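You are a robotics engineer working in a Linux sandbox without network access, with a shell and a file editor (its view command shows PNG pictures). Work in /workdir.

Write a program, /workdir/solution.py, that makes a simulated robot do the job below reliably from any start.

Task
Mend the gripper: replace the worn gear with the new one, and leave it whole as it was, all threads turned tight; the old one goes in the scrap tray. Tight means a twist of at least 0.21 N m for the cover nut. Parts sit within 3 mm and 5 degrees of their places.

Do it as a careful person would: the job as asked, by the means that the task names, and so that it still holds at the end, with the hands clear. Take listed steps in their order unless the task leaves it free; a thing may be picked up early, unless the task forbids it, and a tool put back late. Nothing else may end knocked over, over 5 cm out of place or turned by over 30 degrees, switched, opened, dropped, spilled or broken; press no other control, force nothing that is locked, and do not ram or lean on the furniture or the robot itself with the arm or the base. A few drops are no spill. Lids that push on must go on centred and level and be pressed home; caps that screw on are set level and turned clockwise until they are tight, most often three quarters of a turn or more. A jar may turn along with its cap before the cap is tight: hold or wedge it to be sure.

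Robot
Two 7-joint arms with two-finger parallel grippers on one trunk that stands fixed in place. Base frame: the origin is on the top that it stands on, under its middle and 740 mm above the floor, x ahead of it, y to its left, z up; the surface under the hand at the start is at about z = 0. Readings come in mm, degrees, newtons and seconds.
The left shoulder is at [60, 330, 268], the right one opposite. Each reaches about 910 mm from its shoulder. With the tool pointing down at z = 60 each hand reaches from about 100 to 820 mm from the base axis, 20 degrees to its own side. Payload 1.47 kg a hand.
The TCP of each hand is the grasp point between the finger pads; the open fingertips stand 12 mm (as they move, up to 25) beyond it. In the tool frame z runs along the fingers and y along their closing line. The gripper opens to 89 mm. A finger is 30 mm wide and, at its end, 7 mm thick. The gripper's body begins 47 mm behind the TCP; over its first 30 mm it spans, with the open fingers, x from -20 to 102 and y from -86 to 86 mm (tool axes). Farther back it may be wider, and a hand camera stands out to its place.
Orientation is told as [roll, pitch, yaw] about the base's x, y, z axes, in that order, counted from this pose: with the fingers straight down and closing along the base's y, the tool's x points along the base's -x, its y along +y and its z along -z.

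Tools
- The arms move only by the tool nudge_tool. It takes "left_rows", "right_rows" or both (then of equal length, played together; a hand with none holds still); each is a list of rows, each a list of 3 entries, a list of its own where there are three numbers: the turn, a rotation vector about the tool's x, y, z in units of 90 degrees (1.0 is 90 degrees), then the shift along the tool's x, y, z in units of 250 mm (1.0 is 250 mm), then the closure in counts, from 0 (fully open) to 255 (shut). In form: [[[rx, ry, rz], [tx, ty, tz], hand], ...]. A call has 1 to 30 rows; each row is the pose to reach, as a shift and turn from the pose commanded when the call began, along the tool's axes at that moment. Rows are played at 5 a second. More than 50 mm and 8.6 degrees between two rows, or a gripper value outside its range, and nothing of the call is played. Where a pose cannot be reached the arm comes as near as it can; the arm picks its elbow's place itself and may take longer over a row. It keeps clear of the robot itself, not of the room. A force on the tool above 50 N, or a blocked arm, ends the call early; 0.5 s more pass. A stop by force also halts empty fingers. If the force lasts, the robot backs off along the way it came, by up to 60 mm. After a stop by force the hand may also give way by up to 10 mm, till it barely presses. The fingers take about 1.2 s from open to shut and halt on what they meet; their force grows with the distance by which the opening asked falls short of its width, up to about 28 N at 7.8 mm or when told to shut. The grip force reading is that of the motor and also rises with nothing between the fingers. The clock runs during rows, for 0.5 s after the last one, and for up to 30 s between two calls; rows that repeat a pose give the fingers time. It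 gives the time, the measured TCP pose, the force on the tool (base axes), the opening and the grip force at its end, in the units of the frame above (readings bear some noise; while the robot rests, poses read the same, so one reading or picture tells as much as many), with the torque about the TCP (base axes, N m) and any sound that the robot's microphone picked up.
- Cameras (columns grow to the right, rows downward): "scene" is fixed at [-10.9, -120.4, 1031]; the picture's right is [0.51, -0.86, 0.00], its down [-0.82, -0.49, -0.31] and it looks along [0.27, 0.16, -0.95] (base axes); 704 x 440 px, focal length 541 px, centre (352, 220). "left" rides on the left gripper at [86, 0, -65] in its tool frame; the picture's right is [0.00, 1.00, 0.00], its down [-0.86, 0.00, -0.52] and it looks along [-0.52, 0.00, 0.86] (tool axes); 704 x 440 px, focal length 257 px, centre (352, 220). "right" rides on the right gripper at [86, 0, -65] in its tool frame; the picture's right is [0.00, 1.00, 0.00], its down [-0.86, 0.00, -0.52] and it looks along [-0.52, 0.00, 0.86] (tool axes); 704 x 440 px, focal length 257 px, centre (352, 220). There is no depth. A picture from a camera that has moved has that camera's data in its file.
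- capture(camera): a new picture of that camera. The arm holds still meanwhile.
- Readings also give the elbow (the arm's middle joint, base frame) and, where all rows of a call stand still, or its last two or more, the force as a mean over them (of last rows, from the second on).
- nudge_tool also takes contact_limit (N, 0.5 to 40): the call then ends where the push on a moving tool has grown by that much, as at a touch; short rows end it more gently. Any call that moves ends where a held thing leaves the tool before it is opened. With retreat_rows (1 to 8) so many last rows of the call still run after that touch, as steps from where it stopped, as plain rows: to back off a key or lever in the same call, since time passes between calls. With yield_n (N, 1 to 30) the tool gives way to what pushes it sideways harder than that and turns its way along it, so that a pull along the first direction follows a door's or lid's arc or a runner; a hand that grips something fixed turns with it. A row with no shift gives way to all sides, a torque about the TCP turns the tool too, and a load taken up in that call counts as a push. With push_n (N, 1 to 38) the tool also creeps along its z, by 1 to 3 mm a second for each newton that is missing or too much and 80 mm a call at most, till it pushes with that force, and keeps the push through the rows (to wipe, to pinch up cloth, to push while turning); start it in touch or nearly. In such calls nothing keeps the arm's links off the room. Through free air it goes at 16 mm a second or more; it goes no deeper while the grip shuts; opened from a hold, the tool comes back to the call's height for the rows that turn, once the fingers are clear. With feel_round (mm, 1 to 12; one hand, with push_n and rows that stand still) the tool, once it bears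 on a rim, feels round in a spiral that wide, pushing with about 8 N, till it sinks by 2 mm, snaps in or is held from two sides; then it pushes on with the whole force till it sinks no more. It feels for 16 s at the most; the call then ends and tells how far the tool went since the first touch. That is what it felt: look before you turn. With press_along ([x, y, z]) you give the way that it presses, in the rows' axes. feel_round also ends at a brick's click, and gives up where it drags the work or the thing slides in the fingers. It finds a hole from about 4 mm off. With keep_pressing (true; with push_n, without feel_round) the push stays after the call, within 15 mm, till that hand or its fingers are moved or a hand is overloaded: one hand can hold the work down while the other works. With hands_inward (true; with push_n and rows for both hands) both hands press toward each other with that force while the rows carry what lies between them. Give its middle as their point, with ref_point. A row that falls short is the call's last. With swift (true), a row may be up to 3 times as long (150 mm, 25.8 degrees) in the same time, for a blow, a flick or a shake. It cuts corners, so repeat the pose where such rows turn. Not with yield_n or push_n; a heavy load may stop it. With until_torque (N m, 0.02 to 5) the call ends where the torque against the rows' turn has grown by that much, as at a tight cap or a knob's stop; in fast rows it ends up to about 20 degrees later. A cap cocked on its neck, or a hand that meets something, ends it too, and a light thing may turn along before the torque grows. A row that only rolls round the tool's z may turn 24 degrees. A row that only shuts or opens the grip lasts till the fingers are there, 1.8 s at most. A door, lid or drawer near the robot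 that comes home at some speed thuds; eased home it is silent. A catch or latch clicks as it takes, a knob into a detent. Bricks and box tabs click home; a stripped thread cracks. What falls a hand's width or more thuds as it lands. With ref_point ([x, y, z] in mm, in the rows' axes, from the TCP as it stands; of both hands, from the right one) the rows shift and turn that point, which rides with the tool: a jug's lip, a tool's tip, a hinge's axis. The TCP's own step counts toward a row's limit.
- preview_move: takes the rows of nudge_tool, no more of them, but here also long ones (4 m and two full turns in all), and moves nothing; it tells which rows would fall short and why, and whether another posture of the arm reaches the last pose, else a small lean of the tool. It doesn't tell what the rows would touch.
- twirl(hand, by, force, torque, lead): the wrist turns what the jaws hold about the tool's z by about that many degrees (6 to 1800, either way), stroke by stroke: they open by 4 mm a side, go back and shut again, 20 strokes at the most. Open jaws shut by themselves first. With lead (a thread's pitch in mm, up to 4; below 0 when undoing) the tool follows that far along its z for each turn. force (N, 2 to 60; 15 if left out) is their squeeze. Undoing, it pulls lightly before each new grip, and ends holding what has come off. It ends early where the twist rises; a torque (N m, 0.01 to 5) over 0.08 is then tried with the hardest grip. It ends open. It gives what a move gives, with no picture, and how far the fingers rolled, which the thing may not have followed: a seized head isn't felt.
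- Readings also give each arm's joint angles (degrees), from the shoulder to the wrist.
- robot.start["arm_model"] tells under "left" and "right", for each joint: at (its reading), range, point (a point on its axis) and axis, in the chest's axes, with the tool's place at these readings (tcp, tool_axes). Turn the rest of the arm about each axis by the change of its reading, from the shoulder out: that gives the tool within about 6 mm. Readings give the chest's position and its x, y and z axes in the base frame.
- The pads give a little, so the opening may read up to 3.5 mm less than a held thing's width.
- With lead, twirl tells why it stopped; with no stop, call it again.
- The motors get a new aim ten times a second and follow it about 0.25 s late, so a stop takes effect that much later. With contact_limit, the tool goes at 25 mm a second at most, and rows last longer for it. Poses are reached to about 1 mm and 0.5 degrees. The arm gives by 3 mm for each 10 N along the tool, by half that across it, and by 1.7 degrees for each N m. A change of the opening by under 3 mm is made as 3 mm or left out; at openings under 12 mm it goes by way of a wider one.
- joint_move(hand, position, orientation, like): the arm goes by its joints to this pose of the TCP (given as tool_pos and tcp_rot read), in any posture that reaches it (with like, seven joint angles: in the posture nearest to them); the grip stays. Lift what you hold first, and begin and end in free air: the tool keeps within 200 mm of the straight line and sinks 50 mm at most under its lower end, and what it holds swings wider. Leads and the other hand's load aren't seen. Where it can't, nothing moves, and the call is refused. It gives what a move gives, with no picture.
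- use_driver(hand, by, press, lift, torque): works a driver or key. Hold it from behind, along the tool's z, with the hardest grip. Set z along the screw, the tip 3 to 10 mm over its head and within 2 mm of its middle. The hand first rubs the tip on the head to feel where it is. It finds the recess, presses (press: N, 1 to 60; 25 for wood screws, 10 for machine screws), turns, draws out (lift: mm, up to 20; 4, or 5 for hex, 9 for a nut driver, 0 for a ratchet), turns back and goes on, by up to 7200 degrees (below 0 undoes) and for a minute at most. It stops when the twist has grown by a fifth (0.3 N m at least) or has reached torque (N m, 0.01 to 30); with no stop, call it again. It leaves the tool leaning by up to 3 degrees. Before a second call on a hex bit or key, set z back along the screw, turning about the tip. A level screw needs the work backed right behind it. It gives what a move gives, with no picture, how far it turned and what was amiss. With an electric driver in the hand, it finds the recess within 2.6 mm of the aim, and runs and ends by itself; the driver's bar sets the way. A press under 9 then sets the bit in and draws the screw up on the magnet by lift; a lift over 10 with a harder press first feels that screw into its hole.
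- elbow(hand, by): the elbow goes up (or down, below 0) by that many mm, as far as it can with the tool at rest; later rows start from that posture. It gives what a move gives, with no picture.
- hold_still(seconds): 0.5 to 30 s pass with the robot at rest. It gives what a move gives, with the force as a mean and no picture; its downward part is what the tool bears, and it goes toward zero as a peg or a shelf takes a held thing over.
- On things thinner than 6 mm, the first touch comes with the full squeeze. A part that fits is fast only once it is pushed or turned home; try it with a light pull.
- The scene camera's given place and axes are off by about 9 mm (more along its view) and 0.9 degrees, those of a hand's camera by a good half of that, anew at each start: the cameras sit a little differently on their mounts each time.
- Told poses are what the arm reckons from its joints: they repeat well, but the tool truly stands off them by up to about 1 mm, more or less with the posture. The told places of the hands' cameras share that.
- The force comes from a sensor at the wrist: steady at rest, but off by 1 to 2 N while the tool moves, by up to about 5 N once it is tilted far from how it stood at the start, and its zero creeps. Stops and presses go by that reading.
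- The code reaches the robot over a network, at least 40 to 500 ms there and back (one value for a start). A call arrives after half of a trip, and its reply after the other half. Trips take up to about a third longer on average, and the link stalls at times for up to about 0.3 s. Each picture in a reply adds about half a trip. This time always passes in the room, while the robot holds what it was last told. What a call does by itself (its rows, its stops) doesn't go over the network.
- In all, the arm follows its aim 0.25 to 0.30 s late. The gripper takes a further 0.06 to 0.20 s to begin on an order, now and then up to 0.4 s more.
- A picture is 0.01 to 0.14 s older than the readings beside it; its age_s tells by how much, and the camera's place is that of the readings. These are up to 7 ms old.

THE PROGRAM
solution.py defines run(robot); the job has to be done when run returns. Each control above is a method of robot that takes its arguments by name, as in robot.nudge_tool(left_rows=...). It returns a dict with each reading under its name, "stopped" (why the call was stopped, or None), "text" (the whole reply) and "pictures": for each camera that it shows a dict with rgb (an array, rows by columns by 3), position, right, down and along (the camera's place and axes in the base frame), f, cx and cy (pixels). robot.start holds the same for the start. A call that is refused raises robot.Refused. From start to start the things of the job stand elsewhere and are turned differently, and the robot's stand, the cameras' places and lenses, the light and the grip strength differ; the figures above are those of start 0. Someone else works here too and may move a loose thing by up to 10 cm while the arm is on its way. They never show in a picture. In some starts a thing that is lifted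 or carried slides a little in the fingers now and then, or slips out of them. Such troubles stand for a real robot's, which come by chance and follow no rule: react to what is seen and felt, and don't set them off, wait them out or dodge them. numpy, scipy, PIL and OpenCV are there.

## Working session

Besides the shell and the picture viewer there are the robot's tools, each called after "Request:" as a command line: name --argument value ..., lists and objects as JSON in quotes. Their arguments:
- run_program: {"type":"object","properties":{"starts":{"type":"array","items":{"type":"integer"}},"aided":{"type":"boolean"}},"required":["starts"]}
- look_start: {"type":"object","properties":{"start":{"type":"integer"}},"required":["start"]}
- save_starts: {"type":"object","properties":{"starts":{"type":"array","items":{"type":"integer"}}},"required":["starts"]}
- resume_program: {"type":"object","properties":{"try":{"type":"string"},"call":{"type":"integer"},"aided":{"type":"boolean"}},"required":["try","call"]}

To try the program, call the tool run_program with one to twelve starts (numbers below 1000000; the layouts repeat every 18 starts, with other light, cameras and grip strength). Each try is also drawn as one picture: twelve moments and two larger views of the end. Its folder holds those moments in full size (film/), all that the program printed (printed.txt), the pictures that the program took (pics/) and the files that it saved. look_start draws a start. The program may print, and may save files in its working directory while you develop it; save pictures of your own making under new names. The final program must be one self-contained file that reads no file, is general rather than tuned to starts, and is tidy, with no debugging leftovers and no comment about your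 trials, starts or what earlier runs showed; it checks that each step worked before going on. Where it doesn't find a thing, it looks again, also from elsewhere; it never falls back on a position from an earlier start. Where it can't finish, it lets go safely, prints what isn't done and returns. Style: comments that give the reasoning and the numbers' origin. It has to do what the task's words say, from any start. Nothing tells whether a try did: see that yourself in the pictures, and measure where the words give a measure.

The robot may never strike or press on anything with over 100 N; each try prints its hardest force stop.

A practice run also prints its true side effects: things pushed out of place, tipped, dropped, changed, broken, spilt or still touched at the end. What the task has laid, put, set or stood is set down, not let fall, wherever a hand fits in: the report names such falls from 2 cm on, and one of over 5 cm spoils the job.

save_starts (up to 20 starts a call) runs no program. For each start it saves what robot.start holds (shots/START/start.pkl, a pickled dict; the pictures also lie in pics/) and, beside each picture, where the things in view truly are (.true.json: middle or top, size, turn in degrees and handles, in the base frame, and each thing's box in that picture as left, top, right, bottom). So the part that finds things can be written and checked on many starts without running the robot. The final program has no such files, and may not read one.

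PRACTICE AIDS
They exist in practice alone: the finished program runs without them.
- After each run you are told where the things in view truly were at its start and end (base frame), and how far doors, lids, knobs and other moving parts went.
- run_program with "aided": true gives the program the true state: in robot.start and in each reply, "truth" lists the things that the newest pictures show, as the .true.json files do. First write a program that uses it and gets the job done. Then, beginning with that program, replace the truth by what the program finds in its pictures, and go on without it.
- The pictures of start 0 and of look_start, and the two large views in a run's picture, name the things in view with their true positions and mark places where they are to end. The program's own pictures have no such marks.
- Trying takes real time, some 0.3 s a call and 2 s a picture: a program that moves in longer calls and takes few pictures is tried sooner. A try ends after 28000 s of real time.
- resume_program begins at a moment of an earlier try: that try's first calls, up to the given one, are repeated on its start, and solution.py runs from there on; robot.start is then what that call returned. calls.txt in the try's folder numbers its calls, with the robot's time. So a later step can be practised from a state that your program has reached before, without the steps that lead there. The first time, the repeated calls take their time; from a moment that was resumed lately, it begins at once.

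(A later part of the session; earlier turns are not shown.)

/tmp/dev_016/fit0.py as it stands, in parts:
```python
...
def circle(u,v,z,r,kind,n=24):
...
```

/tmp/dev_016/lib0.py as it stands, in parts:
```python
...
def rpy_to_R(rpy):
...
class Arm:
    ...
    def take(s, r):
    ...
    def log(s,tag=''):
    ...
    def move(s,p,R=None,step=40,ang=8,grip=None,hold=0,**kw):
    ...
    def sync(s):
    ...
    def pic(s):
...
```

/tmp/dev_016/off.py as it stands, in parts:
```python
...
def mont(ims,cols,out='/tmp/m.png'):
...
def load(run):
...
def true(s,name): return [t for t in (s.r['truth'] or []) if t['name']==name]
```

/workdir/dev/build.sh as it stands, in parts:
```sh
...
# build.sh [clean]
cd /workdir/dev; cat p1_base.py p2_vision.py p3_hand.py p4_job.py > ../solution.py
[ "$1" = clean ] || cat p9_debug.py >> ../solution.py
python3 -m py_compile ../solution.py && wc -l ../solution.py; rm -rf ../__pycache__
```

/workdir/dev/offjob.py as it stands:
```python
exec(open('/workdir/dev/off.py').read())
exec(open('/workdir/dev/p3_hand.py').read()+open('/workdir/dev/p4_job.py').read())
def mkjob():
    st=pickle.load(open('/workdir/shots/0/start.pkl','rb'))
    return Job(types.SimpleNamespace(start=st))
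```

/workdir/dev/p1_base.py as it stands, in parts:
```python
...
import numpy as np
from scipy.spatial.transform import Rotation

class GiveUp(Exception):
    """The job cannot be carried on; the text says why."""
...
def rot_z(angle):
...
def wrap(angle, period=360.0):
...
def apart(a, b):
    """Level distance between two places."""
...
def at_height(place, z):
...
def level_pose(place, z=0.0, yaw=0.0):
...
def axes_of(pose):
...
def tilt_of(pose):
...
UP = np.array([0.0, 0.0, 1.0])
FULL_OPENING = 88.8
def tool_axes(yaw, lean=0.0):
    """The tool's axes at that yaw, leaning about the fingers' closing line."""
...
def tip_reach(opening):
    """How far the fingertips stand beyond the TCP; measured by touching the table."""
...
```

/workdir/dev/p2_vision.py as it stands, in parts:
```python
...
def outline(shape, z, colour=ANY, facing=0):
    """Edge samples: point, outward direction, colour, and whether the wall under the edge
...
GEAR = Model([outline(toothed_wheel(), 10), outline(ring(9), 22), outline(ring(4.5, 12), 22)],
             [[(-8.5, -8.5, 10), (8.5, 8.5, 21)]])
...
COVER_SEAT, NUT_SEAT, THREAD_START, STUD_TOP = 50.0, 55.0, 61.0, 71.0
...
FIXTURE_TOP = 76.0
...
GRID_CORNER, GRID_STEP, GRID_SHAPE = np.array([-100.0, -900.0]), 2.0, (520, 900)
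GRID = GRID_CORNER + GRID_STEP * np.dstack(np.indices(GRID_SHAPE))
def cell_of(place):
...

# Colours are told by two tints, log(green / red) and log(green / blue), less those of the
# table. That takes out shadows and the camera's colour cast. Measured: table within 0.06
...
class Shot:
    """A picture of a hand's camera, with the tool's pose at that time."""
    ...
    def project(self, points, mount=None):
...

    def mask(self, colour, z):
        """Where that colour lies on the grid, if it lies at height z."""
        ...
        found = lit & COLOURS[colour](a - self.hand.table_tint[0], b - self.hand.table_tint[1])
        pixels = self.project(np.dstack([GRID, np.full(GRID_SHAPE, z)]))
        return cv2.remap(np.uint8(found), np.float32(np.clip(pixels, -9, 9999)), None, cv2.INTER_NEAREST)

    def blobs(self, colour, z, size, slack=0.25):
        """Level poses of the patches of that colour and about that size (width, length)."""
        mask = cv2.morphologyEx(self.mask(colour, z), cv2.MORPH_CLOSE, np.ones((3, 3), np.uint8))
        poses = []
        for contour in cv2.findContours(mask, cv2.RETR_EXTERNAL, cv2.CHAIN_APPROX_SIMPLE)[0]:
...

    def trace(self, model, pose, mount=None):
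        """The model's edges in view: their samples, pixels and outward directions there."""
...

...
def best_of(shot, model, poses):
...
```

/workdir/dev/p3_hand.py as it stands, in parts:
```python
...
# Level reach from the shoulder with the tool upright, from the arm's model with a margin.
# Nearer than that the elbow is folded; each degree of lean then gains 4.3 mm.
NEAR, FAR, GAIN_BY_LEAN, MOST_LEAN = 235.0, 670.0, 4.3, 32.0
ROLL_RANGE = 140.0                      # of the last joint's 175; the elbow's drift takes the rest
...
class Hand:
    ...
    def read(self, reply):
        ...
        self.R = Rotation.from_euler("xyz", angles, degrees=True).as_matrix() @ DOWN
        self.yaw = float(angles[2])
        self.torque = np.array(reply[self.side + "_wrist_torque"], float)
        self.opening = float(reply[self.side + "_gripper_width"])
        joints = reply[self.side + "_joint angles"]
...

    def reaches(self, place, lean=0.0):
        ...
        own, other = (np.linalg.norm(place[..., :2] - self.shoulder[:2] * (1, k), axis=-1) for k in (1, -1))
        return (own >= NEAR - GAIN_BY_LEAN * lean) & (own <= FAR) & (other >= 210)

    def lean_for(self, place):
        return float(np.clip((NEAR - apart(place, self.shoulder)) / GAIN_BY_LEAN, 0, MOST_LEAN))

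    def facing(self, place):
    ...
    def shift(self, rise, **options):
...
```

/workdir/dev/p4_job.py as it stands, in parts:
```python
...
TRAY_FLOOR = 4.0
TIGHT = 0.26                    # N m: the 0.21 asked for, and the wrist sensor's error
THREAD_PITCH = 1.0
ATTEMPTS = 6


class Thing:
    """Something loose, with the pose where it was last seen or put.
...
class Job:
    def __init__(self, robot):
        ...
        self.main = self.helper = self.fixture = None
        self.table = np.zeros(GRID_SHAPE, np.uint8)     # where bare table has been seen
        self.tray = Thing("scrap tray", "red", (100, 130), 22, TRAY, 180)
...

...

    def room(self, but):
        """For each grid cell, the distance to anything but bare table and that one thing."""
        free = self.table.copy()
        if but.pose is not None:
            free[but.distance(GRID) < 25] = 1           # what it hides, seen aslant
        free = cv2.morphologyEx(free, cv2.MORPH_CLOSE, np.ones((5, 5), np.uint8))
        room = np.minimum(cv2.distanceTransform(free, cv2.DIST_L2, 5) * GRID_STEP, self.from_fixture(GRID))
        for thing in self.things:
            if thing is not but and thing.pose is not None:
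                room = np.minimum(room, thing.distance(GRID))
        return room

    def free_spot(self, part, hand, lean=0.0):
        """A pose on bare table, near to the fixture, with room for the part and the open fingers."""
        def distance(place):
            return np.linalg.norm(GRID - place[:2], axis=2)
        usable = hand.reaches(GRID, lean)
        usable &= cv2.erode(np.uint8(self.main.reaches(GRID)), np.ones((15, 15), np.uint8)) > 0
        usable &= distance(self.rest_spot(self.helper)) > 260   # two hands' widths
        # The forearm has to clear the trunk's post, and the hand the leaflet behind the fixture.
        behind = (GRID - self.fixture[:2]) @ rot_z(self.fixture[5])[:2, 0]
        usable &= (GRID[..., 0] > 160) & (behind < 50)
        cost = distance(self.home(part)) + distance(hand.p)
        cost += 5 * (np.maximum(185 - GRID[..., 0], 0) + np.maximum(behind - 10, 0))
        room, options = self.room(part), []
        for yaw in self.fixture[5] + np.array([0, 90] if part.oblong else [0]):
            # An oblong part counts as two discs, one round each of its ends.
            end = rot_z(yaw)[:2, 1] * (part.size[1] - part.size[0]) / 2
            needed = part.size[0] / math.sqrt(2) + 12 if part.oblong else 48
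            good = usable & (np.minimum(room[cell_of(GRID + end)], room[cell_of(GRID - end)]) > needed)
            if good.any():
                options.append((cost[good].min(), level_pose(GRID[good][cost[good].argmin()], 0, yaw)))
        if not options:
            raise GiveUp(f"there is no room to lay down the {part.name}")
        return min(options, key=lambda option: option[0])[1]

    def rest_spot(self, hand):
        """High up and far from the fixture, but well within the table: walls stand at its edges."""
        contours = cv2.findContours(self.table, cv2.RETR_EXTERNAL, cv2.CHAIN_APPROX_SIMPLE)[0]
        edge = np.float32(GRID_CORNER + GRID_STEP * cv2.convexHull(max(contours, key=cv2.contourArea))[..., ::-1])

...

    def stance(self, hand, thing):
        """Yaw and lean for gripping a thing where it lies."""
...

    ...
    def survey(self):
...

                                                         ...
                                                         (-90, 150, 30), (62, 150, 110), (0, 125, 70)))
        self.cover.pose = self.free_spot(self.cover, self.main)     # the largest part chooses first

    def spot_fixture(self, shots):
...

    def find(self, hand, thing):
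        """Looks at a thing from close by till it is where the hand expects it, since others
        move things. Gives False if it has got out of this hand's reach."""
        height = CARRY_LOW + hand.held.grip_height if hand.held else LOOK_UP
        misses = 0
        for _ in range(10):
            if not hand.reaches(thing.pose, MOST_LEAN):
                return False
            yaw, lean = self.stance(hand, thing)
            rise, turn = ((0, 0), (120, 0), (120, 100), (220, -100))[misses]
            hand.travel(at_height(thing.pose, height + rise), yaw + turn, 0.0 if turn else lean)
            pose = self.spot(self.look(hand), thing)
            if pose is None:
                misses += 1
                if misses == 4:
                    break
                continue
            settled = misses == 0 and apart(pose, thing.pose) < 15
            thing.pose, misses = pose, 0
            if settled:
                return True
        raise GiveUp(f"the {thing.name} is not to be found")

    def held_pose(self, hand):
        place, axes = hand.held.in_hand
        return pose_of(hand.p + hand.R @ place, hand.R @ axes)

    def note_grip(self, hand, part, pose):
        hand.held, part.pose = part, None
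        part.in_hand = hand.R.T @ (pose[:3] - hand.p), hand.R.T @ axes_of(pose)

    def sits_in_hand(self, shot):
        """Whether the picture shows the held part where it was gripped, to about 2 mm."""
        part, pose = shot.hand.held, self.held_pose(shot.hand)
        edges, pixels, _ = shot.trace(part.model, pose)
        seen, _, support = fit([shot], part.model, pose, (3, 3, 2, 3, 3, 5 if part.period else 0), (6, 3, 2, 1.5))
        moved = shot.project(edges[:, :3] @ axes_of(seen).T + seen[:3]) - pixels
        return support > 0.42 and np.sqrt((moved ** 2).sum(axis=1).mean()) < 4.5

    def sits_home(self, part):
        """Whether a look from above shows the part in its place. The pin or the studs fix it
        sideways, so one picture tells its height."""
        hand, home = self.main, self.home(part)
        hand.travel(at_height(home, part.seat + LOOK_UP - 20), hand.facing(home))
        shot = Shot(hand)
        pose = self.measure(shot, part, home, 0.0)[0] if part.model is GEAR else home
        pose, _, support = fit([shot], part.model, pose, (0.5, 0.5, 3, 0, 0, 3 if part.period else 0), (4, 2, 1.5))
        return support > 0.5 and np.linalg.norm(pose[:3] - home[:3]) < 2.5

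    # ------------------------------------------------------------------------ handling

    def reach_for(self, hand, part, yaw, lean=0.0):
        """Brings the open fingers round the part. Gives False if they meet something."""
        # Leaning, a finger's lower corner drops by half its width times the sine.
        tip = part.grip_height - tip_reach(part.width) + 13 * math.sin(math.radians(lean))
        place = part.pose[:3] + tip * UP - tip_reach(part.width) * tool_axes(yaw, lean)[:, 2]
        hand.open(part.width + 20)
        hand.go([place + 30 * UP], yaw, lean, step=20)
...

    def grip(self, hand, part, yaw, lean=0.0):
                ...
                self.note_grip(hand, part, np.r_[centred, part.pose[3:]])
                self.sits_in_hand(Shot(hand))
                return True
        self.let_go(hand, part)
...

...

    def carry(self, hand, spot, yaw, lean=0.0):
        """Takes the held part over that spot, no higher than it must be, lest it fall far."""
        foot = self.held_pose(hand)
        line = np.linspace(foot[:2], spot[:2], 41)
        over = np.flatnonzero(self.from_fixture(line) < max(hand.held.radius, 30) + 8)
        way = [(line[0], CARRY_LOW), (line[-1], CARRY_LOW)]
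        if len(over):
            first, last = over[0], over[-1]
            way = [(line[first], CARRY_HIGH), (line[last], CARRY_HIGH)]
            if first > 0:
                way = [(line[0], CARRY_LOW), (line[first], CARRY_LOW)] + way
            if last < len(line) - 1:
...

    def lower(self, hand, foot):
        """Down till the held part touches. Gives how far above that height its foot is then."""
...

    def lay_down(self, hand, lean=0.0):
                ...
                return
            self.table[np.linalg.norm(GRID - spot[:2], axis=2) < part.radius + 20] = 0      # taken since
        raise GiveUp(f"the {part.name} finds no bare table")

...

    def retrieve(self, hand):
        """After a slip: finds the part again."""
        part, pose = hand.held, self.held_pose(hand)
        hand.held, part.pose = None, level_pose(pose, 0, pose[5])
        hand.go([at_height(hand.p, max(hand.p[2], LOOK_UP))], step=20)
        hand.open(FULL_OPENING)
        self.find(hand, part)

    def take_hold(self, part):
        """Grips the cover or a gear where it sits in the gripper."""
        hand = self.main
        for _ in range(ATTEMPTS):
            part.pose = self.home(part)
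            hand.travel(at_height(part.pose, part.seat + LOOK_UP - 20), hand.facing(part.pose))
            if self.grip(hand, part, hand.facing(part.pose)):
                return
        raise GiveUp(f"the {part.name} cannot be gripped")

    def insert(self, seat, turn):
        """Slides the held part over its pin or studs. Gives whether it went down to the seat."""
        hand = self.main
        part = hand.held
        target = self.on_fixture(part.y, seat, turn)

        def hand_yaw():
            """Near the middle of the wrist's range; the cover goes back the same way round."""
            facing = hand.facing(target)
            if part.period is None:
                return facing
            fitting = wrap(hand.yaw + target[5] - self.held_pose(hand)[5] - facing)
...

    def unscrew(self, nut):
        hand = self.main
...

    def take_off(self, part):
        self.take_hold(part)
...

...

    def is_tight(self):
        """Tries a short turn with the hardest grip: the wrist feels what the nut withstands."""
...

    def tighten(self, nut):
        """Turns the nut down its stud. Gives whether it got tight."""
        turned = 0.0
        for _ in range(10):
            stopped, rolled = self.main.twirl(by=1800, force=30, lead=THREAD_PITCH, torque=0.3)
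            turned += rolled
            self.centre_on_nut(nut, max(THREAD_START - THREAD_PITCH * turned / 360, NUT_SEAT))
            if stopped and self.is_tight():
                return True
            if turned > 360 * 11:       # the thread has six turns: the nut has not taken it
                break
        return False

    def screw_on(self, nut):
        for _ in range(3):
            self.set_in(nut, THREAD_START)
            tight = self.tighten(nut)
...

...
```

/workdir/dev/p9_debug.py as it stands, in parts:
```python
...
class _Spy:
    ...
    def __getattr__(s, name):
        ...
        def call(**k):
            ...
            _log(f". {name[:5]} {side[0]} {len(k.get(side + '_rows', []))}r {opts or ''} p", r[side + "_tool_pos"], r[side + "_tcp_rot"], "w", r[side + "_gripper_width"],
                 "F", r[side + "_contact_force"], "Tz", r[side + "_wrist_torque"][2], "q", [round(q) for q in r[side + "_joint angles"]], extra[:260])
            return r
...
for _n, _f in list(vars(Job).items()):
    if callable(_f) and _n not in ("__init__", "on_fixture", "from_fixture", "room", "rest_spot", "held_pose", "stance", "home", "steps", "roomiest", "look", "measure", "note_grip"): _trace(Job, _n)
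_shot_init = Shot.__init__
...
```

```bash
cd /workdir; cat dev/lib0.py > solution.py; cat >> solution.py <<'EOF'

def run(robot):
    A=Arm(robot,'right')
    def nut():
        r=A.pic()
        return [t['yaw'] for t in r['truth'] if 'nut' in t['name'] and abs(t['centre'][1]-58)<5]
    def tw(**k):
        r=robot.twirl(hand='right',**k); A.take(r); A.sync(); A.grip=round(255*(1-A.w/88.8))
        A.move([275,57.8,83.2],rpy_to_R([0,0,A.r['right_tcp_rot'][2]]),step=3,hold=1)
        print(k,'rolled',r['fingers rolled'],'|',(r['stopped'] or '')[:20],nut(), flush=True)
    A.grip=round(255*(1-A.w/88.8))
    print(nut(), A.T)
    tw(by=-50,force=60,lead=-1.0)
    print('open T',A.T)
    A.move(A.cp,grip=255,hold=2); print('shut T',A.T,A.r['right_grip_force'],A.F)
    out=[]
    def turn(d):
        y=A.r['right_tcp_rot'][2]
        R=Rot.from_euler('z',d,degrees=True).as_matrix()@A.cR
        r=A.move(A.cp,R,ang=1.0)
        out.append(f"{r['right_tcp_rot'][2]:.0f}/{nut()[0]:.0f}:{A.T[2]:.2f}")
    for k in range(16): turn(-4)
    print(' '.join(out)); out.clear()
    for k in range(10): turn(3)
    print(' '.join(out))
EOF
```

```text
(no output)
```

Request:
resume_program --try "017_start3" --call 177 --aided true

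```text
start 3: the program ran to its end; ended at 923 s after 57 calls; force stops 0; side effects: grip nut1 is still touched; picture: runs/019_start3/film.png
truly, at the start (base frame, mm): short jaw middle [216.0, 102.0, 46.0], turned -90.0 degrees; long jaw middle [237.0, 137.0, 46.0], turned -90.0 degrees; new gear middle [361.0, 267.0, 11.0], turned -174.0 degrees; gripper cover middle [275.0, 120.0, 60.0], turned -90.0 degrees; cover nut middle [275.0, 182.0, 63.0], turned -90.0 degrees; cover nut middle [275.0, 58.0, 63.0], turned -90.0 degrees; grip scrap top [235.0, -260.0, 4.0], turned -90.0 degrees; gripper leaflet middle [558.0, 19.0, 133.0], turned -88.0 degrees
truly, at the end (base frame, mm): short jaw middle [216.0, 102.0, 46.0], turned -90.0 degrees; long jaw middle [237.0, 137.0, 46.0], turned -90.0 degrees; gripper cover middle [275.0, 120.0, 60.0], turned -90.0 degrees; cover nut middle [275.0, 58.0, 62.0], turned 85.0 degrees; gripper leaflet middle [558.0, 19.0, 133.0], turned -88.0 degrees; scrap tray middle [235.0, -260.0, 15.0], turned -90.0 degrees
[73.0] [-0.04  0.15 -0.03]
{'by': -50, 'force': 60, 'lead': -1.0} rolled -50.0 |  [121.0]
open T [ 0.    0.15 -0.03]
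shut T [ 0.02  0.14 -0.05] 25.7 [1.9 0.  0. ]
-98/117:0.00 -102/113:0.00 -106/110:0.00 -110/105:0.03 -114/101:0.02 -118/98:0.04 -122/94:0.09 -126/90:0.10 -130/86:0.16 -134/83:0.26 -138/80:0.27 -142/76:0.36 -146/75:0.27 -150/75:0.23 -154/75:0.22 -158/74:0.11
-156/74:-0.16 -153/75:-0.13 -150/75:-0.07 -146/75:-0.04 -144/75:-0.08 -141/75:-0.23 -138/76:-0.32 -135/79:-0.34 -132/82:-0.25 -129/85:-0.22
```

```bash
cd /workdir/dev; cat > /tmp/maps.py <<'EOF'
exec(open('/workdir/dev/offjob.py').read())
def depth_within(mask):
    inside, outside = (cv2.distanceTransform(np.uint8(m), cv2.DIST_L2, 5) for m in (mask>0, mask==0))
    return (inside - outside) * GRID_STEP
ims=[]
for run in ['017_start1','017_start13','017_start15','017_start8','017_start9','017_start4']:
    S=load(run); job=mkjob()
    for s in S:
        if s.r['ctx'][0]!='survey': break
        job.table|=s.mask('table',0)
    job.fixture=s.r['fixture']
    for t in job.things:
        if t.name!='cover': t.pose=s.r['poses'][t.name]
    known=job.from_fixture(GRID)<30
    for t in job.things:
        if t.pose is not None: known|=t.distance(GRID)<30
    low=cv2.morphologyEx(job.table|known,cv2.MORPH_CLOSE,np.ones((15,15),np.uint8))
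    d=depth_within(low)
    im=np.zeros(GRID_SHAPE+(3,),np.uint8); im[...,1]=job.table*120; im[...,2]=known*120; im[...,0]=(d>95)*90+(d>130)*60+(d<0)*40
    for h in job.hands:
        c=cell_of(h.shoulder); cv2.circle(im,(int(c[1]),int(c[0])),int(NEAR/2),(255,255,255),1); cv2.circle(im,(int(c[1]),int(c[0])),int(FAR/2),(255,255,0),1)
    im=np.ascontiguousarray(im[::-1,::-1][60:,100:800]); cv2.putText(im,run,(5,15),0,.5,(255,255,255)); ims.append(im)
mont(ims,2)
EOF
python3 /tmp/maps.py
```

```text
(no output)
```

View /tmp/m.png

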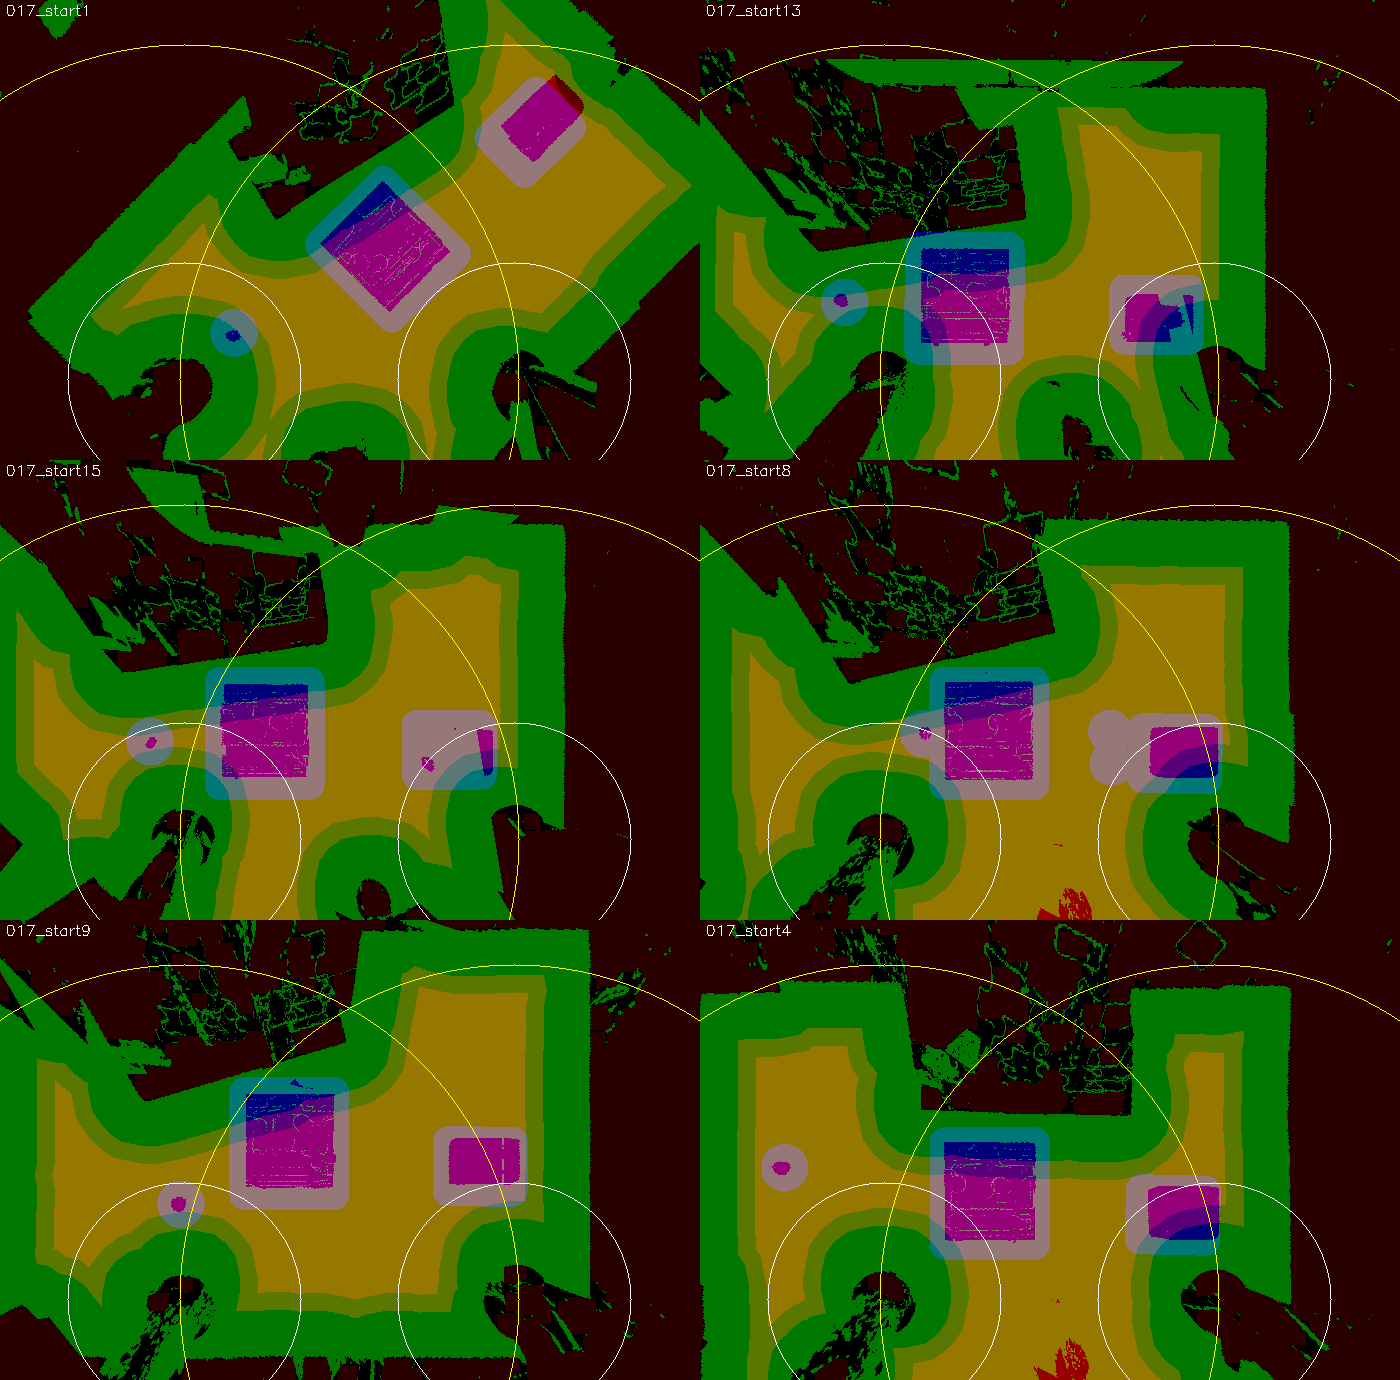

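```bash
cd /workdir/dev; mkdir -p /tmp/dev_017; cp p*.py /tmp/dev_017/; python3 - <<'EOF'
import re
def sub(path, old, new, count=1):
    s=open(path).read()
    assert s.count(old)>=1, (path, old[:60])
    assert count!=1 or s.count(old)==1, (path, old[:60], s.count(old))
    open(path,'w').write(s.replace(old,new))
def between(path, start, end, new):
    s=open(path).read(); i=s.index(start); j=s.index(end,i)
    open(path,'w').write(s[:i]+new+s[j:])

sub('p1_base.py','from scipy.spatial.transform import Rotation','from scipy.signal import fftconvolve\nfrom scipy.spatial.transform import Rotation')

# ---- vision
sub('p2_vision.py','''# Colours are told by two tints''','''def tidied(mask, operation, cells):
    return cv2.morphologyEx(np.uint8(mask), operation, np.ones((cells, cells), np.uint8)) > 0


def depth_within(mask):
    """For each grid cell, how far it lies within the mask; below 0 outside it."""
    inside, outside = (cv2.distanceTransform(np.uint8(side), cv2.DIST_L2, 5) for side in (mask, ~mask))
    return (inside - outside) * GRID_STEP


# Colours are told by two tints''')
sub('p2_vision.py','''        pixels = self.project(np.dstack([GRID, np.full(GRID_SHAPE, z)]))
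        return cv2.remap(np.uint8(found), np.float32(np.clip(pixels, -9, 9999)), None, cv2.INTER_NEAREST)
''','''        return self.sample(np.uint8(found), np.dstack([GRID, np.full(GRID_SHAPE, z)])) > 0
''')
sub('p2_vision.py','''    def mask(self, colour, z):''','''    def sample(self, image, points):
        """What an image in this picture's pixels shows at a square of points."""
        return cv2.remap(image, np.float32(np.clip(self.project(points), -9, 9999)), None, cv2.INTER_LINEAR)

    def mask(self, colour, z):''')
sub('p2_vision.py','''        mask = cv2.morphologyEx(self.mask(colour, z), cv2.MORPH_CLOSE, np.ones((3, 3), np.uint8))
''','''        mask = np.uint8(tidied(self.mask(colour, z), cv2.MORPH_CLOSE, 3))
''')
sub('p2_vision.py','''    def trace(self, model''','''    def circles(self, points, radius):
        """For a level square of points a millimetre apart: how well the edges follow a circle
        round each, up to 1. Directions are squared, so that either side may be the darker."""
        slopes = np.gradient(np.log(self.sample(self.rgb, points) + 20), axis=(0, 1))
        edges = ((slopes[0] + 1j * slopes[1]) ** 2).sum(axis=2)
        span = np.arange(-int(radius) - 2, radius + 2)
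        offsets = span[:, None] + 1j * span
        rim = np.exp(-(abs(offsets) - radius) ** 2 - 2j * np.angle(offsets))
        return fftconvolve(edges / (abs(edges) + 0.05 ** 2), rim / abs(rim).sum(), "same").real

    def trace(self, model''')

# ---- hand
sub('p3_hand.py','''# Nearer than that the elbow is folded; each degree of lean then gains 4.3 mm.
NEAR, FAR, GAIN_BY_LEAN, MOST_LEAN''','''# Each degree of lean takes the wrist 4.3 mm outward, and so both limits inward.
NEAR, FAR, GAIN_BY_LEAN, MOST_LEAN''')
sub('p3_hand.py','''        return (own >= NEAR - GAIN_BY_LEAN * lean) & (own <= FAR) & (other >= 210)

    def lean_for(self, place):
        return float(np.clip((NEAR - apart(place, self.shoulder)) / GAIN_BY_LEAN, 0, MOST_LEAN))
''','''        wrist = own + GAIN_BY_LEAN * lean
        return (wrist > NEAR - 1) & (wrist < FAR) & (other > 210)

    def lean_for(self, place):
        return float(np.clip((NEAR - apart(place, self.shoulder)) / GAIN_BY_LEAN, 0, MOST_LEAN))

    def viewpoint(self, place, z):
        """Over that place, or as near to it as the upright tool gets."""
        distance = apart(place, self.shoulder)
        return at_height(self.shoulder + (place[:3] - self.shoulder) * np.clip(distance, NEAR, FAR - 40) / distance, z)
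''')
sub('p3_hand.py','''        self.yaw = float(angles[2])
        self.torque = np.array(reply[self.side + "_wrist_torque"], float)
''','''        self.yaw, self.lean = float(angles[2]), math.hypot(*angles[:2])
''')

# ---- job
P='p4_job.py'
sub(P,'''TIGHT = 0.26                    # N m: the 0.21 asked for, and the wrist sensor's error
THREAD_PITCH = 1.0
''','''TIGHT = 0.26                    # N m: the 0.21 asked for, and the wrist sensor's error
THREAD_PITCH = 1.0
THREAD_TURN = 360 * (THREAD_START - NUT_SEAT) / THREAD_PITCH
HAND_RADIUS = 95.0              # the gripper's body spans 86 mm to either side
POST_CLEARANCE = 160.0          # nearer to the trunk's post than this x, the forearm would meet it
''')
sub(P,'''        self.table = np.zeros(GRID_SHAPE, np.uint8)     # where bare table has been seen''',
      '''        self.table = np.zeros(GRID_SHAPE, bool)         # where bare table has been seen''')
between(P,'    def room(self, but):','    def stance(self','''    def room(self, but):
        """For each grid cell, the distance to anything but bare table and that one thing."""
        free = self.table.copy()
        if but.pose is not None:
            free |= but.distance(GRID) < 25             # what it hides, seen aslant
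        others = [thing.distance(GRID) for thing in self.things if thing is not but and thing.pose is not None]
        return np.min([depth_within(tidied(free, cv2.MORPH_CLOSE, 5)), self.from_fixture(GRID), *others], axis=0)

    def headroom(self):
        """For each grid cell, the distance to what may be tall, like the leaflet: any large
        patch that is neither bare table nor one of the job's things."""
        known = [self.from_fixture(GRID), *(thing.distance(GRID) for thing in self.things if thing.pose is not None)]
        low = tidied(self.table, cv2.MORPH_OPEN, 7) | (np.min(known, axis=0) < 25)
        return depth_within(tidied(low, cv2.MORPH_CLOSE, 15))

    def free_spot(self, part, hand, lean=0.0):
        """A pose on bare table, near to the fixture, with room for the part and the open fingers."""
        def distance(place):
            return np.linalg.norm(GRID - place[:2], axis=2)

        def lack(values, wanted):
            return 5 * np.maximum(wanted - values, 0)
        room, headroom = self.room(part), self.headroom()
        usable = hand.reaches(GRID, lean) & (depth_within(self.main.reaches(GRID)) > 15)
        usable &= (GRID[..., 0] > POST_CLEARANCE) & (headroom > HAND_RADIUS)
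        cost = distance(self.home(part)) + distance(hand.p) + lack(GRID[..., 0], POST_CLEARANCE + 25)
        cost += lack(headroom, HAND_RADIUS + 35) + lack(distance(self.rest_spot(self.helper)), 260)
        # An oblong part counts as two discs, one round each of its ends. The open fingers need
        # 45 mm unless the hand is free to choose its yaw, which a leaning one is not.
        needed = max(12 + (part.size[0] / math.sqrt(2) if part.oblong else part.radius), 45 if lean else 0)
        yaws = self.fixture[5] + np.array([0, 90]) if part.oblong and not lean else [self.held_pose(hand)[5]]
        options = []
        for yaw in yaws:
            end = rot_z(yaw)[:2, 1] * (part.size[1] - part.size[0]) / 2
            space = np.minimum(room[cell_of(GRID + end)], room[cell_of(GRID - end)])
            costs = np.where(usable & (space > needed), cost + 3 * lack(space, 50), np.inf)
            options.append((costs.min(), level_pose(GRID.reshape(-1, 2)[costs.argmin()], 0, yaw)))
        least, pose = min(options, key=lambda option: option[0])
        if least == np.inf:
            raise GiveUp(f"there is no room to lay down the {part.name}")
        return pose

    def route(self, hand, spot, lean):
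        """Places from the held part to that spot, round a corner if that keeps it over bare
        table: whatever falls there stays upright and harms nothing."""
        start, end = self.held_pose(hand)[:2], spot[:2]
        room, headroom = self.room(hand.held), self.headroom()

        def cost(line):
            cells = cell_of(line)
            barred = ~hand.reaches(line, np.linspace(hand.lean, lean, len(line)))
            barred |= (headroom[cells] < HAND_RADIUS) | (line[:, 0] < POST_CLEARANCE)
            weights = 1 + 10 * (room[cells] < hand.held.radius + 5) + 100 * barred
            return np.linalg.norm(np.diff(line, axis=0), axis=1) @ weights[1:]
        offsets = np.linspace(-0.5, 0.5, 11) * apart(start, end)
        corners = [(start + end) / 2 + offset for offset in itertools.product(offsets, offsets)]
        return min((np.vstack([np.linspace(start, corner, 30), np.linspace(corner, end, 30)]) for corner in corners),
                   key=cost)

    def rest_spot(self, hand):
        """High up and far from the fixture, but well within the table: walls stand at its edges."""
        contours = cv2.findContours(np.uint8(self.table), cv2.RETR_EXTERNAL, cv2.CHAIN_APPROX_SIMPLE)[0]
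        edge = np.float32(GRID_CORNER + GRID_STEP * cv2.convexHull(max(contours, key=cv2.contourArea))[..., ::-1])

        def merit(spot):
            inside = cv2.pointPolygonTest(edge, (spot[0], spot[1]), True)
            return apart(spot, self.fixture) - 5 * max(0, 150 - inside)
        return max((at_height(hand.shoulder + rot_z(angle) @ (290, 0, 0), HIGH) for angle in range(-40, 41, 5)),
                   key=merit)

    def rest(self, hand):
        spot = self.rest_spot(hand)
        hand.travel(spot, hand.facing(spot) - hand.sign * 130)      # the camera on the robot's side

    def roomiest(self, hand, thing, place, yaws):
        """Of these yaws at that place, the one with room for the open fingers and for the
        gripper's body, which is felt for at the corners of its outline."""
        room, headroom = self.room(thing), self.headroom()
        probes = np.array([(0, 30), (0, -30), (102, 30), (102, -30), (0, 86), (0, -86), (-45, 0)])

        def merit(yaw):
            spots = place[:2] + probes @ tool_axes(yaw)[:2, :2].T
            fingers = min(room[cell_of(spots[:2])].min(), 15)
            body = min(headroom[cell_of(spots[2:])].min(), 20) + min(self.from_fixture(spots[2:]).min(), 15) / 2
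            met = sum(apart(place, where) < 10 and abs(wrap(yaw - tried, 180)) < 25 for where, tried in self.obstructed)
            return 4 * fingers + 2 * body - abs(wrap(yaw - hand.facing(place))) / 10 - 60 * met
        return max(yaws, key=merit)

''')
sub(P,'''        self.cover.pose = self.free_spot(self.cover, self.main)     # the largest part chooses first
''','''        for part in (self.cover, self.worn, *self.nuts):
            part.pose = self.home(part)
''')
between(P,'    def find(self','    def held_pose','''    def find(self, hand, thing):
        """Looks at a thing from close by till it is where the hand expects it, since others
        move things. Gives False if it has got out of this hand's reach."""
        height = CARRY_LOW + hand.held.grip_height if hand.held else LOOK_UP
        wider_views = [(120, 0), (120, 100), (220, -100)]       # rise and turn
        misses = 0
        for _ in range(10):
            if not hand.reaches(thing.pose, hand.lean_for(thing.pose)):
                return False
            if misses:
                rise, turn = wider_views[misses - 1]
                place = hand.viewpoint(thing.pose, height + rise)
                hand.travel(place, hand.facing(place) + turn)
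            else:
                hand.travel(at_height(thing.pose, height), *self.stance(hand, thing))
            pose = self.spot(self.look(hand), thing)
            if pose is None:
                misses += 1
                if misses > len(wider_views):
                    break
                continue
            settled = misses == 0 and apart(pose, thing.pose) < 15
            thing.pose, misses = pose, 0
            if settled:
                return True
        raise GiveUp(f"the {thing.name} is not to be found")

    def hunt(self, hand, part):
        """The pose of a part that has fallen near its last one, or None. It may have landed on
        something, so its round top is sought at all heights, in three pictures at once."""
        place, shots = hand.viewpoint(part.pose, 170), []
        for turn in (-70, 0, 70):
            hand.travel(place, hand.facing(place) + turn)
            shots.append(Shot(hand))
        return self.triangulate(shots, part)

    def triangulate(self, shots, part):
        top = part.model.edges[:, 2].max()
        span, heights = np.arange(-100, 101), np.arange(top, top + FIXTURE_TOP, 2.5)
        points = np.stack(np.meshgrid(heights, part.pose[0] + span, part.pose[1] + span, indexing="ij"), axis=-1)[..., [1, 2, 0]]
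        votes = np.array([sum(shot.circles(level, part.width / 2) for shot in shots) for level in points])
        for twin in self.things:
            if twin is not part and twin.model is part.model and twin.pose is not None:
                votes[np.linalg.norm(points - twin.pose[:3] - top * UP, axis=-1) < 12] = 0
        turns = [np.r_[0, 0, 0, tilts, yaw] for tilts in itertools.product(range(-20, 21, 10), repeat=2)
                 for yaw in range(0, part.period or 1, 5)]
        fits = []
        for _ in range(4):
            middle = points.reshape(-1, 3)[votes.argmax()]
            votes[np.linalg.norm(points - middle, axis=-1) < 10] = 0
            pose = best_of(shots[1], part.model, [np.r_[middle - top * axes_of(turn)[:, 2], turn[3:]] for turn in turns])
            fits.append(fit(shots, part.model, pose, (4, 4, 4, 10, 10, 8 if part.period else 0), (5, 3, 2, 1.5, 1.5)))
        pose, _, support = max(fits, key=lambda result: result[2])
        return pose if support > 0.5 else None

''')
between(P,'    def sits_home(self','    # ------------------------------------------------------------------------ handling','''    def sits_home(self, part):
        """Whether a look from above shows the part in its place, rather than stuck higher up.
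        The pin or the studs fix it sideways, so one picture tells its height."""
        hand, home = self.main, self.home(part)
        hand.travel(at_height(home, part.seat + LOOK_UP - 20), hand.facing(home))
        shot, fits = Shot(hand), []
        for rise in (0, 5, 10):
            pose = best_of(shot, part.model, [home + (0, 0, rise, 0, 0, turn)
                                              for turn in (range(-15, 15, 5) if part.model is GEAR else [0])])
            fits.append(fit([shot], part.model, pose, (0.5, 0.5, 3, 0, 0, 3 if part.period else 0), (4, 2, 1.5)))
        pose, _, support = max(fits, key=lambda result: result[2])
        return support > 0.4 and np.linalg.norm(pose[:3] - home[:3]) < 2.5

''')
sub(P,'''        # Leaning, a finger's lower corner drops by half its width times the sine.
        tip = part.grip_height - tip_reach(part.width) + 13 * math.sin(math.radians(lean))
        place = part.pose[:3] + tip * UP - tip_reach(part.width) * tool_axes(yaw, lean)[:, 2]
''','''        # If tool or part is aslant, a finger's lower corner drops by half its width times the sine.
        tip = part.grip_height - tip_reach(part.width) + 13 * math.sin(math.radians(lean + tilt_of(part.pose)))
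        place = part.pose[:3] + tip * axes_of(part.pose)[:, 2] - tip_reach(part.width) * tool_axes(yaw, lean)[:, 2]
''')
sub(P,'''                self.sits_in_hand(Shot(hand))
                return True''','''                return True''')
between(P,'    def carry(self','    def lower(self','''    def carry(self, hand, spot, yaw, lean=0.0):
        """Takes the held part over that spot, no higher than it must be, lest it fall far."""
        line = self.route(hand, spot, lean)
        over = self.from_fixture(line) < max(hand.held.radius, 30) + 8
        heights = np.where(over[:-1] | over[1:], CARRY_HIGH, CARRY_LOW)
        hand.go([hand.p + (heights[0] - self.held_pose(hand)[2]) * UP], step=15)
        offset = tool_axes(yaw, lean) @ hand.held.in_hand[0]
        way = [at_height(place, z) - offset for *ends, z in zip(line, line[1:], heights) for place in ends]
        hand.go(way, yaw, lean, step=20)

''')
sub(P,'''part.radius + 20] = 0      # taken since''','''part.radius + 20] = False     # taken since''')
between(P,'    def retrieve(self','    def take_hold(','''    def retrieve(self, hand):
        """After a slip: finds the part and, if it has landed on something, lays it on the table."""
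        part, pose = hand.held, self.held_pose(hand)
        hand.held, part.pose = None, level_pose(pose, 0, pose[5])
        hand.go([at_height(hand.p, max(hand.p[2], LOOK_UP))], step=20)
        for _ in range(ATTEMPTS):
            hand.open(FULL_OPENING)
            found = self.hunt(hand, part)
            if found is None:           # it has rolled on
                part.pose = level_pose(part.pose, 0, pose[5])
                self.find(hand, part)
                return
            if part.oblong:             # keep track of which end is which
                found[5] = pose[5] + wrap(found[5] - pose[5], 180)
            part.pose = found
            if tilt_of(found) < 5 and (found[2] < 2 or part is self.worn and self.within_tray(found)):
                part.pose = level_pose(found, 0, found[5])
                return
            yaw, lean = self.stance(hand, part)
            hand.travel(at_height(found, found[2] + LOOK_UP - 20), yaw, lean)
            if self.grip(hand, part, yaw, lean):
                self.put_aside(hand, lean)
                return
        raise GiveUp(f"the fallen {part.name} cannot be gripped")

    def within_tray(self, pose):
        return self.tray.distance(pose) == 0 and pose[2] < TRAY_FLOOR + 3

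''')
between(P,'    def unscrew(self','    def take_off(','''    def pull_off(self, nut):
        """Tries the nut with a light pull. Gives whether it came off its thread."""
        hand = self.main
        hand.shut()
        if hand.shift(7, step=2, contact_limit=10):
            hand.open(nut.width + 15)
            self.centre_on_nut(nut, THREAD_START)
            return False
        return True

    def unscrew(self, nut):
        hand = self.main
        nut.pose = self.home(nut)
        hand.travel(at_height(nut.pose, NUT_SEAT + LOOK_UP - 20), hand.facing(nut.pose))
        if not self.reach_for(hand, nut, hand.facing(nut.pose)):
            raise GiveUp(f"the fingers do not get round the {nut.name}")
        turned = 0.0
        for _ in range(10):             # a call makes over two of the thread's six turns
            left = float(np.clip(THREAD_TURN + 180 - turned, 360, 1800))
            stopped, rolled = hand.twirl(by=-left, force=40, lead=-THREAD_PITCH)
            turned += rolled
            if "still held" in stopped:
                break
            self.centre_on_nut(nut, min(NUT_SEAT + THREAD_PITCH * turned / 360, THREAD_START))
            if turned > THREAD_TURN and self.pull_off(nut):
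                break
        else:
            raise GiveUp(f"the {nut.name} does not come off")
        self.note_grip(hand, nut, level_pose(hand.p, hand.p[2] - nut.grip_height))
        self.put_aside(hand)

''')
between(P,'    def is_tight(self','    def screw_on(','''    def tighten(self, nut):
        """Turns the nut down its stud. It counts as tight once the wrist has felt the twist
        twice running: a grip that has crept off the middle can feign it."""
        turned, felt = 0.0, False
        for _ in range(10):
            stopped, rolled = self.main.twirl(by=1800, force=30, lead=THREAD_PITCH, torque=TIGHT)
            turned += rolled
            self.centre_on_nut(nut, max(THREAD_START - THREAD_PITCH * turned / 360, NUT_SEAT))
            if felt and "torque" in stopped:
                return True
            felt = "torque" in stopped
            if turned > 2 * THREAD_TURN and not felt:       # it has not taken the thread
                break
        return False

''')
sub('p9_debug.py','"rest_spot", "held_pose"','"rest_spot", "headroom", "route", "within_tray", "held_pose"')
sub('p9_debug.py','''"F", r[side + "_contact_force"]''','''"g", r[side + "_grip_force"], "F", r[side + "_contact_force"]''')
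EOF
./build.sh
cat > /tmp/t1.py <<'EOF'
exec(open('/workdir/dev/offjob.py').read())
# test triangulate offline on calibration shots (nuts, cover on the fixture) and on start 8's gear on the cover
for run in ['017_start8','017_start3','017_start15','017_start5']:
    S=load(run); job=mkjob(); cal=[s for s in S if 'calibrate' in s.r['ctx'] and s.r['side']=='right'][:6]
    last=[s for s in S if s.r['side']=='right'][-1]; job.fixture=last.r['fixture']
    for s in cal: s.hand.mount=last.r['mount']
    for part in (job.cover,*job.nuts): part.pose=job.home(part)
    for part in (job.cover,job.nuts[0]):
        t=time.time(); r=job.triangulate([cal[0],cal[3],cal[4]],part); print(run,part.name,None if r is None else r-job.home(part),round(time.time()-t,1))
S=load('017_start8'); job=mkjob(); job.fixture=S[-1].r['fixture']
for s in S[-8:]: print(s.r['n'],s.r['ctx'],s.p,[ (t['centre'],t['tilt'],t['yaw']) for t in true(s,'new gear')])
job.new.pose=level_pose(true(S[-1],'new gear')[0]['centre'])+(20,-30,0,0,0,0)
t=time.time(); print(job.triangulate(S[-3:],job.new),time.time()-t)
EOF
python3 /tmp/t1.py
```

```text
1310 ../solution.py
017_start8 cover [-0.1  -0.07  0.25  0.08 -0.15  0.05] 1.9
017_start8 first nut [-0.2  -0.11 -0.16 -0.54  1.22 -0.05] 0.4
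017_start3 cover [  -0.01    0.07    0.08    0.04   -0.31 -359.99] 1.8
017_start3 first nut [  -0.07   -0.17   -0.14   -0.73    0.81 -359.95] 0.4
017_start15 cover [-0.13 -0.02  0.25  0.02 -0.39  0.03] 1.8
017_start15 first nut [-0.4  -0.19 -0.33 -0.7   1.23  0.02] 0.4
017_start5 cover [ 0.01 -0.09  0.13  0.   -0.25  0.05] 1.8
017_start5 first nut [-0.01 -0.53 -0.53 -1.46 -0.05 -0.04] 0.4
158 ['install', 'set_in', 'pick', 'find'] [323.7 -64.1 115.4] [([325.0, -63.0, 16.0], 0, -117.0)]
162 ['install', 'set_in', 'pick', 'find'] [323.8 -64.  234.7] [([325.0, -63.0, 16.0], 0, -117.0)]
165 ['install', 'set_in', 'pick', 'find'] [322.8 -64.3 115.3] [([325.0, -63.0, 16.0], 0, -117.0)]
169 ['install', 'set_in', 'pick', 'find'] [323.6 -64.1 234.9] [([325.0, -63.0, 16.0], 0, -117.0)]
172 ['install', 'set_in', 'pick', 'find'] [323.7 -64.5 115.2] [([325.0, -63.0, 16.0], 0, -117.0)]
176 ['install', 'set_in', 'pick', 'find'] [324.4 -64.  234.7] [([325.0, -63.0, 16.0], 0, -117.0)]
179 ['install', 'set_in', 'pick', 'find'] [324.  -64.6 115.5] [([325.0, -63.0, 16.0], 0, -117.0)]
183 ['install', 'set_in', 'pick', 'find'] [323.5 -63.7 234.7] [([325.0, -63.0, 16.0], 0, -117.0)]
[325.07 -62.35   6.18   0.92  -0.54   3.52] 0.6030580997467041
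```

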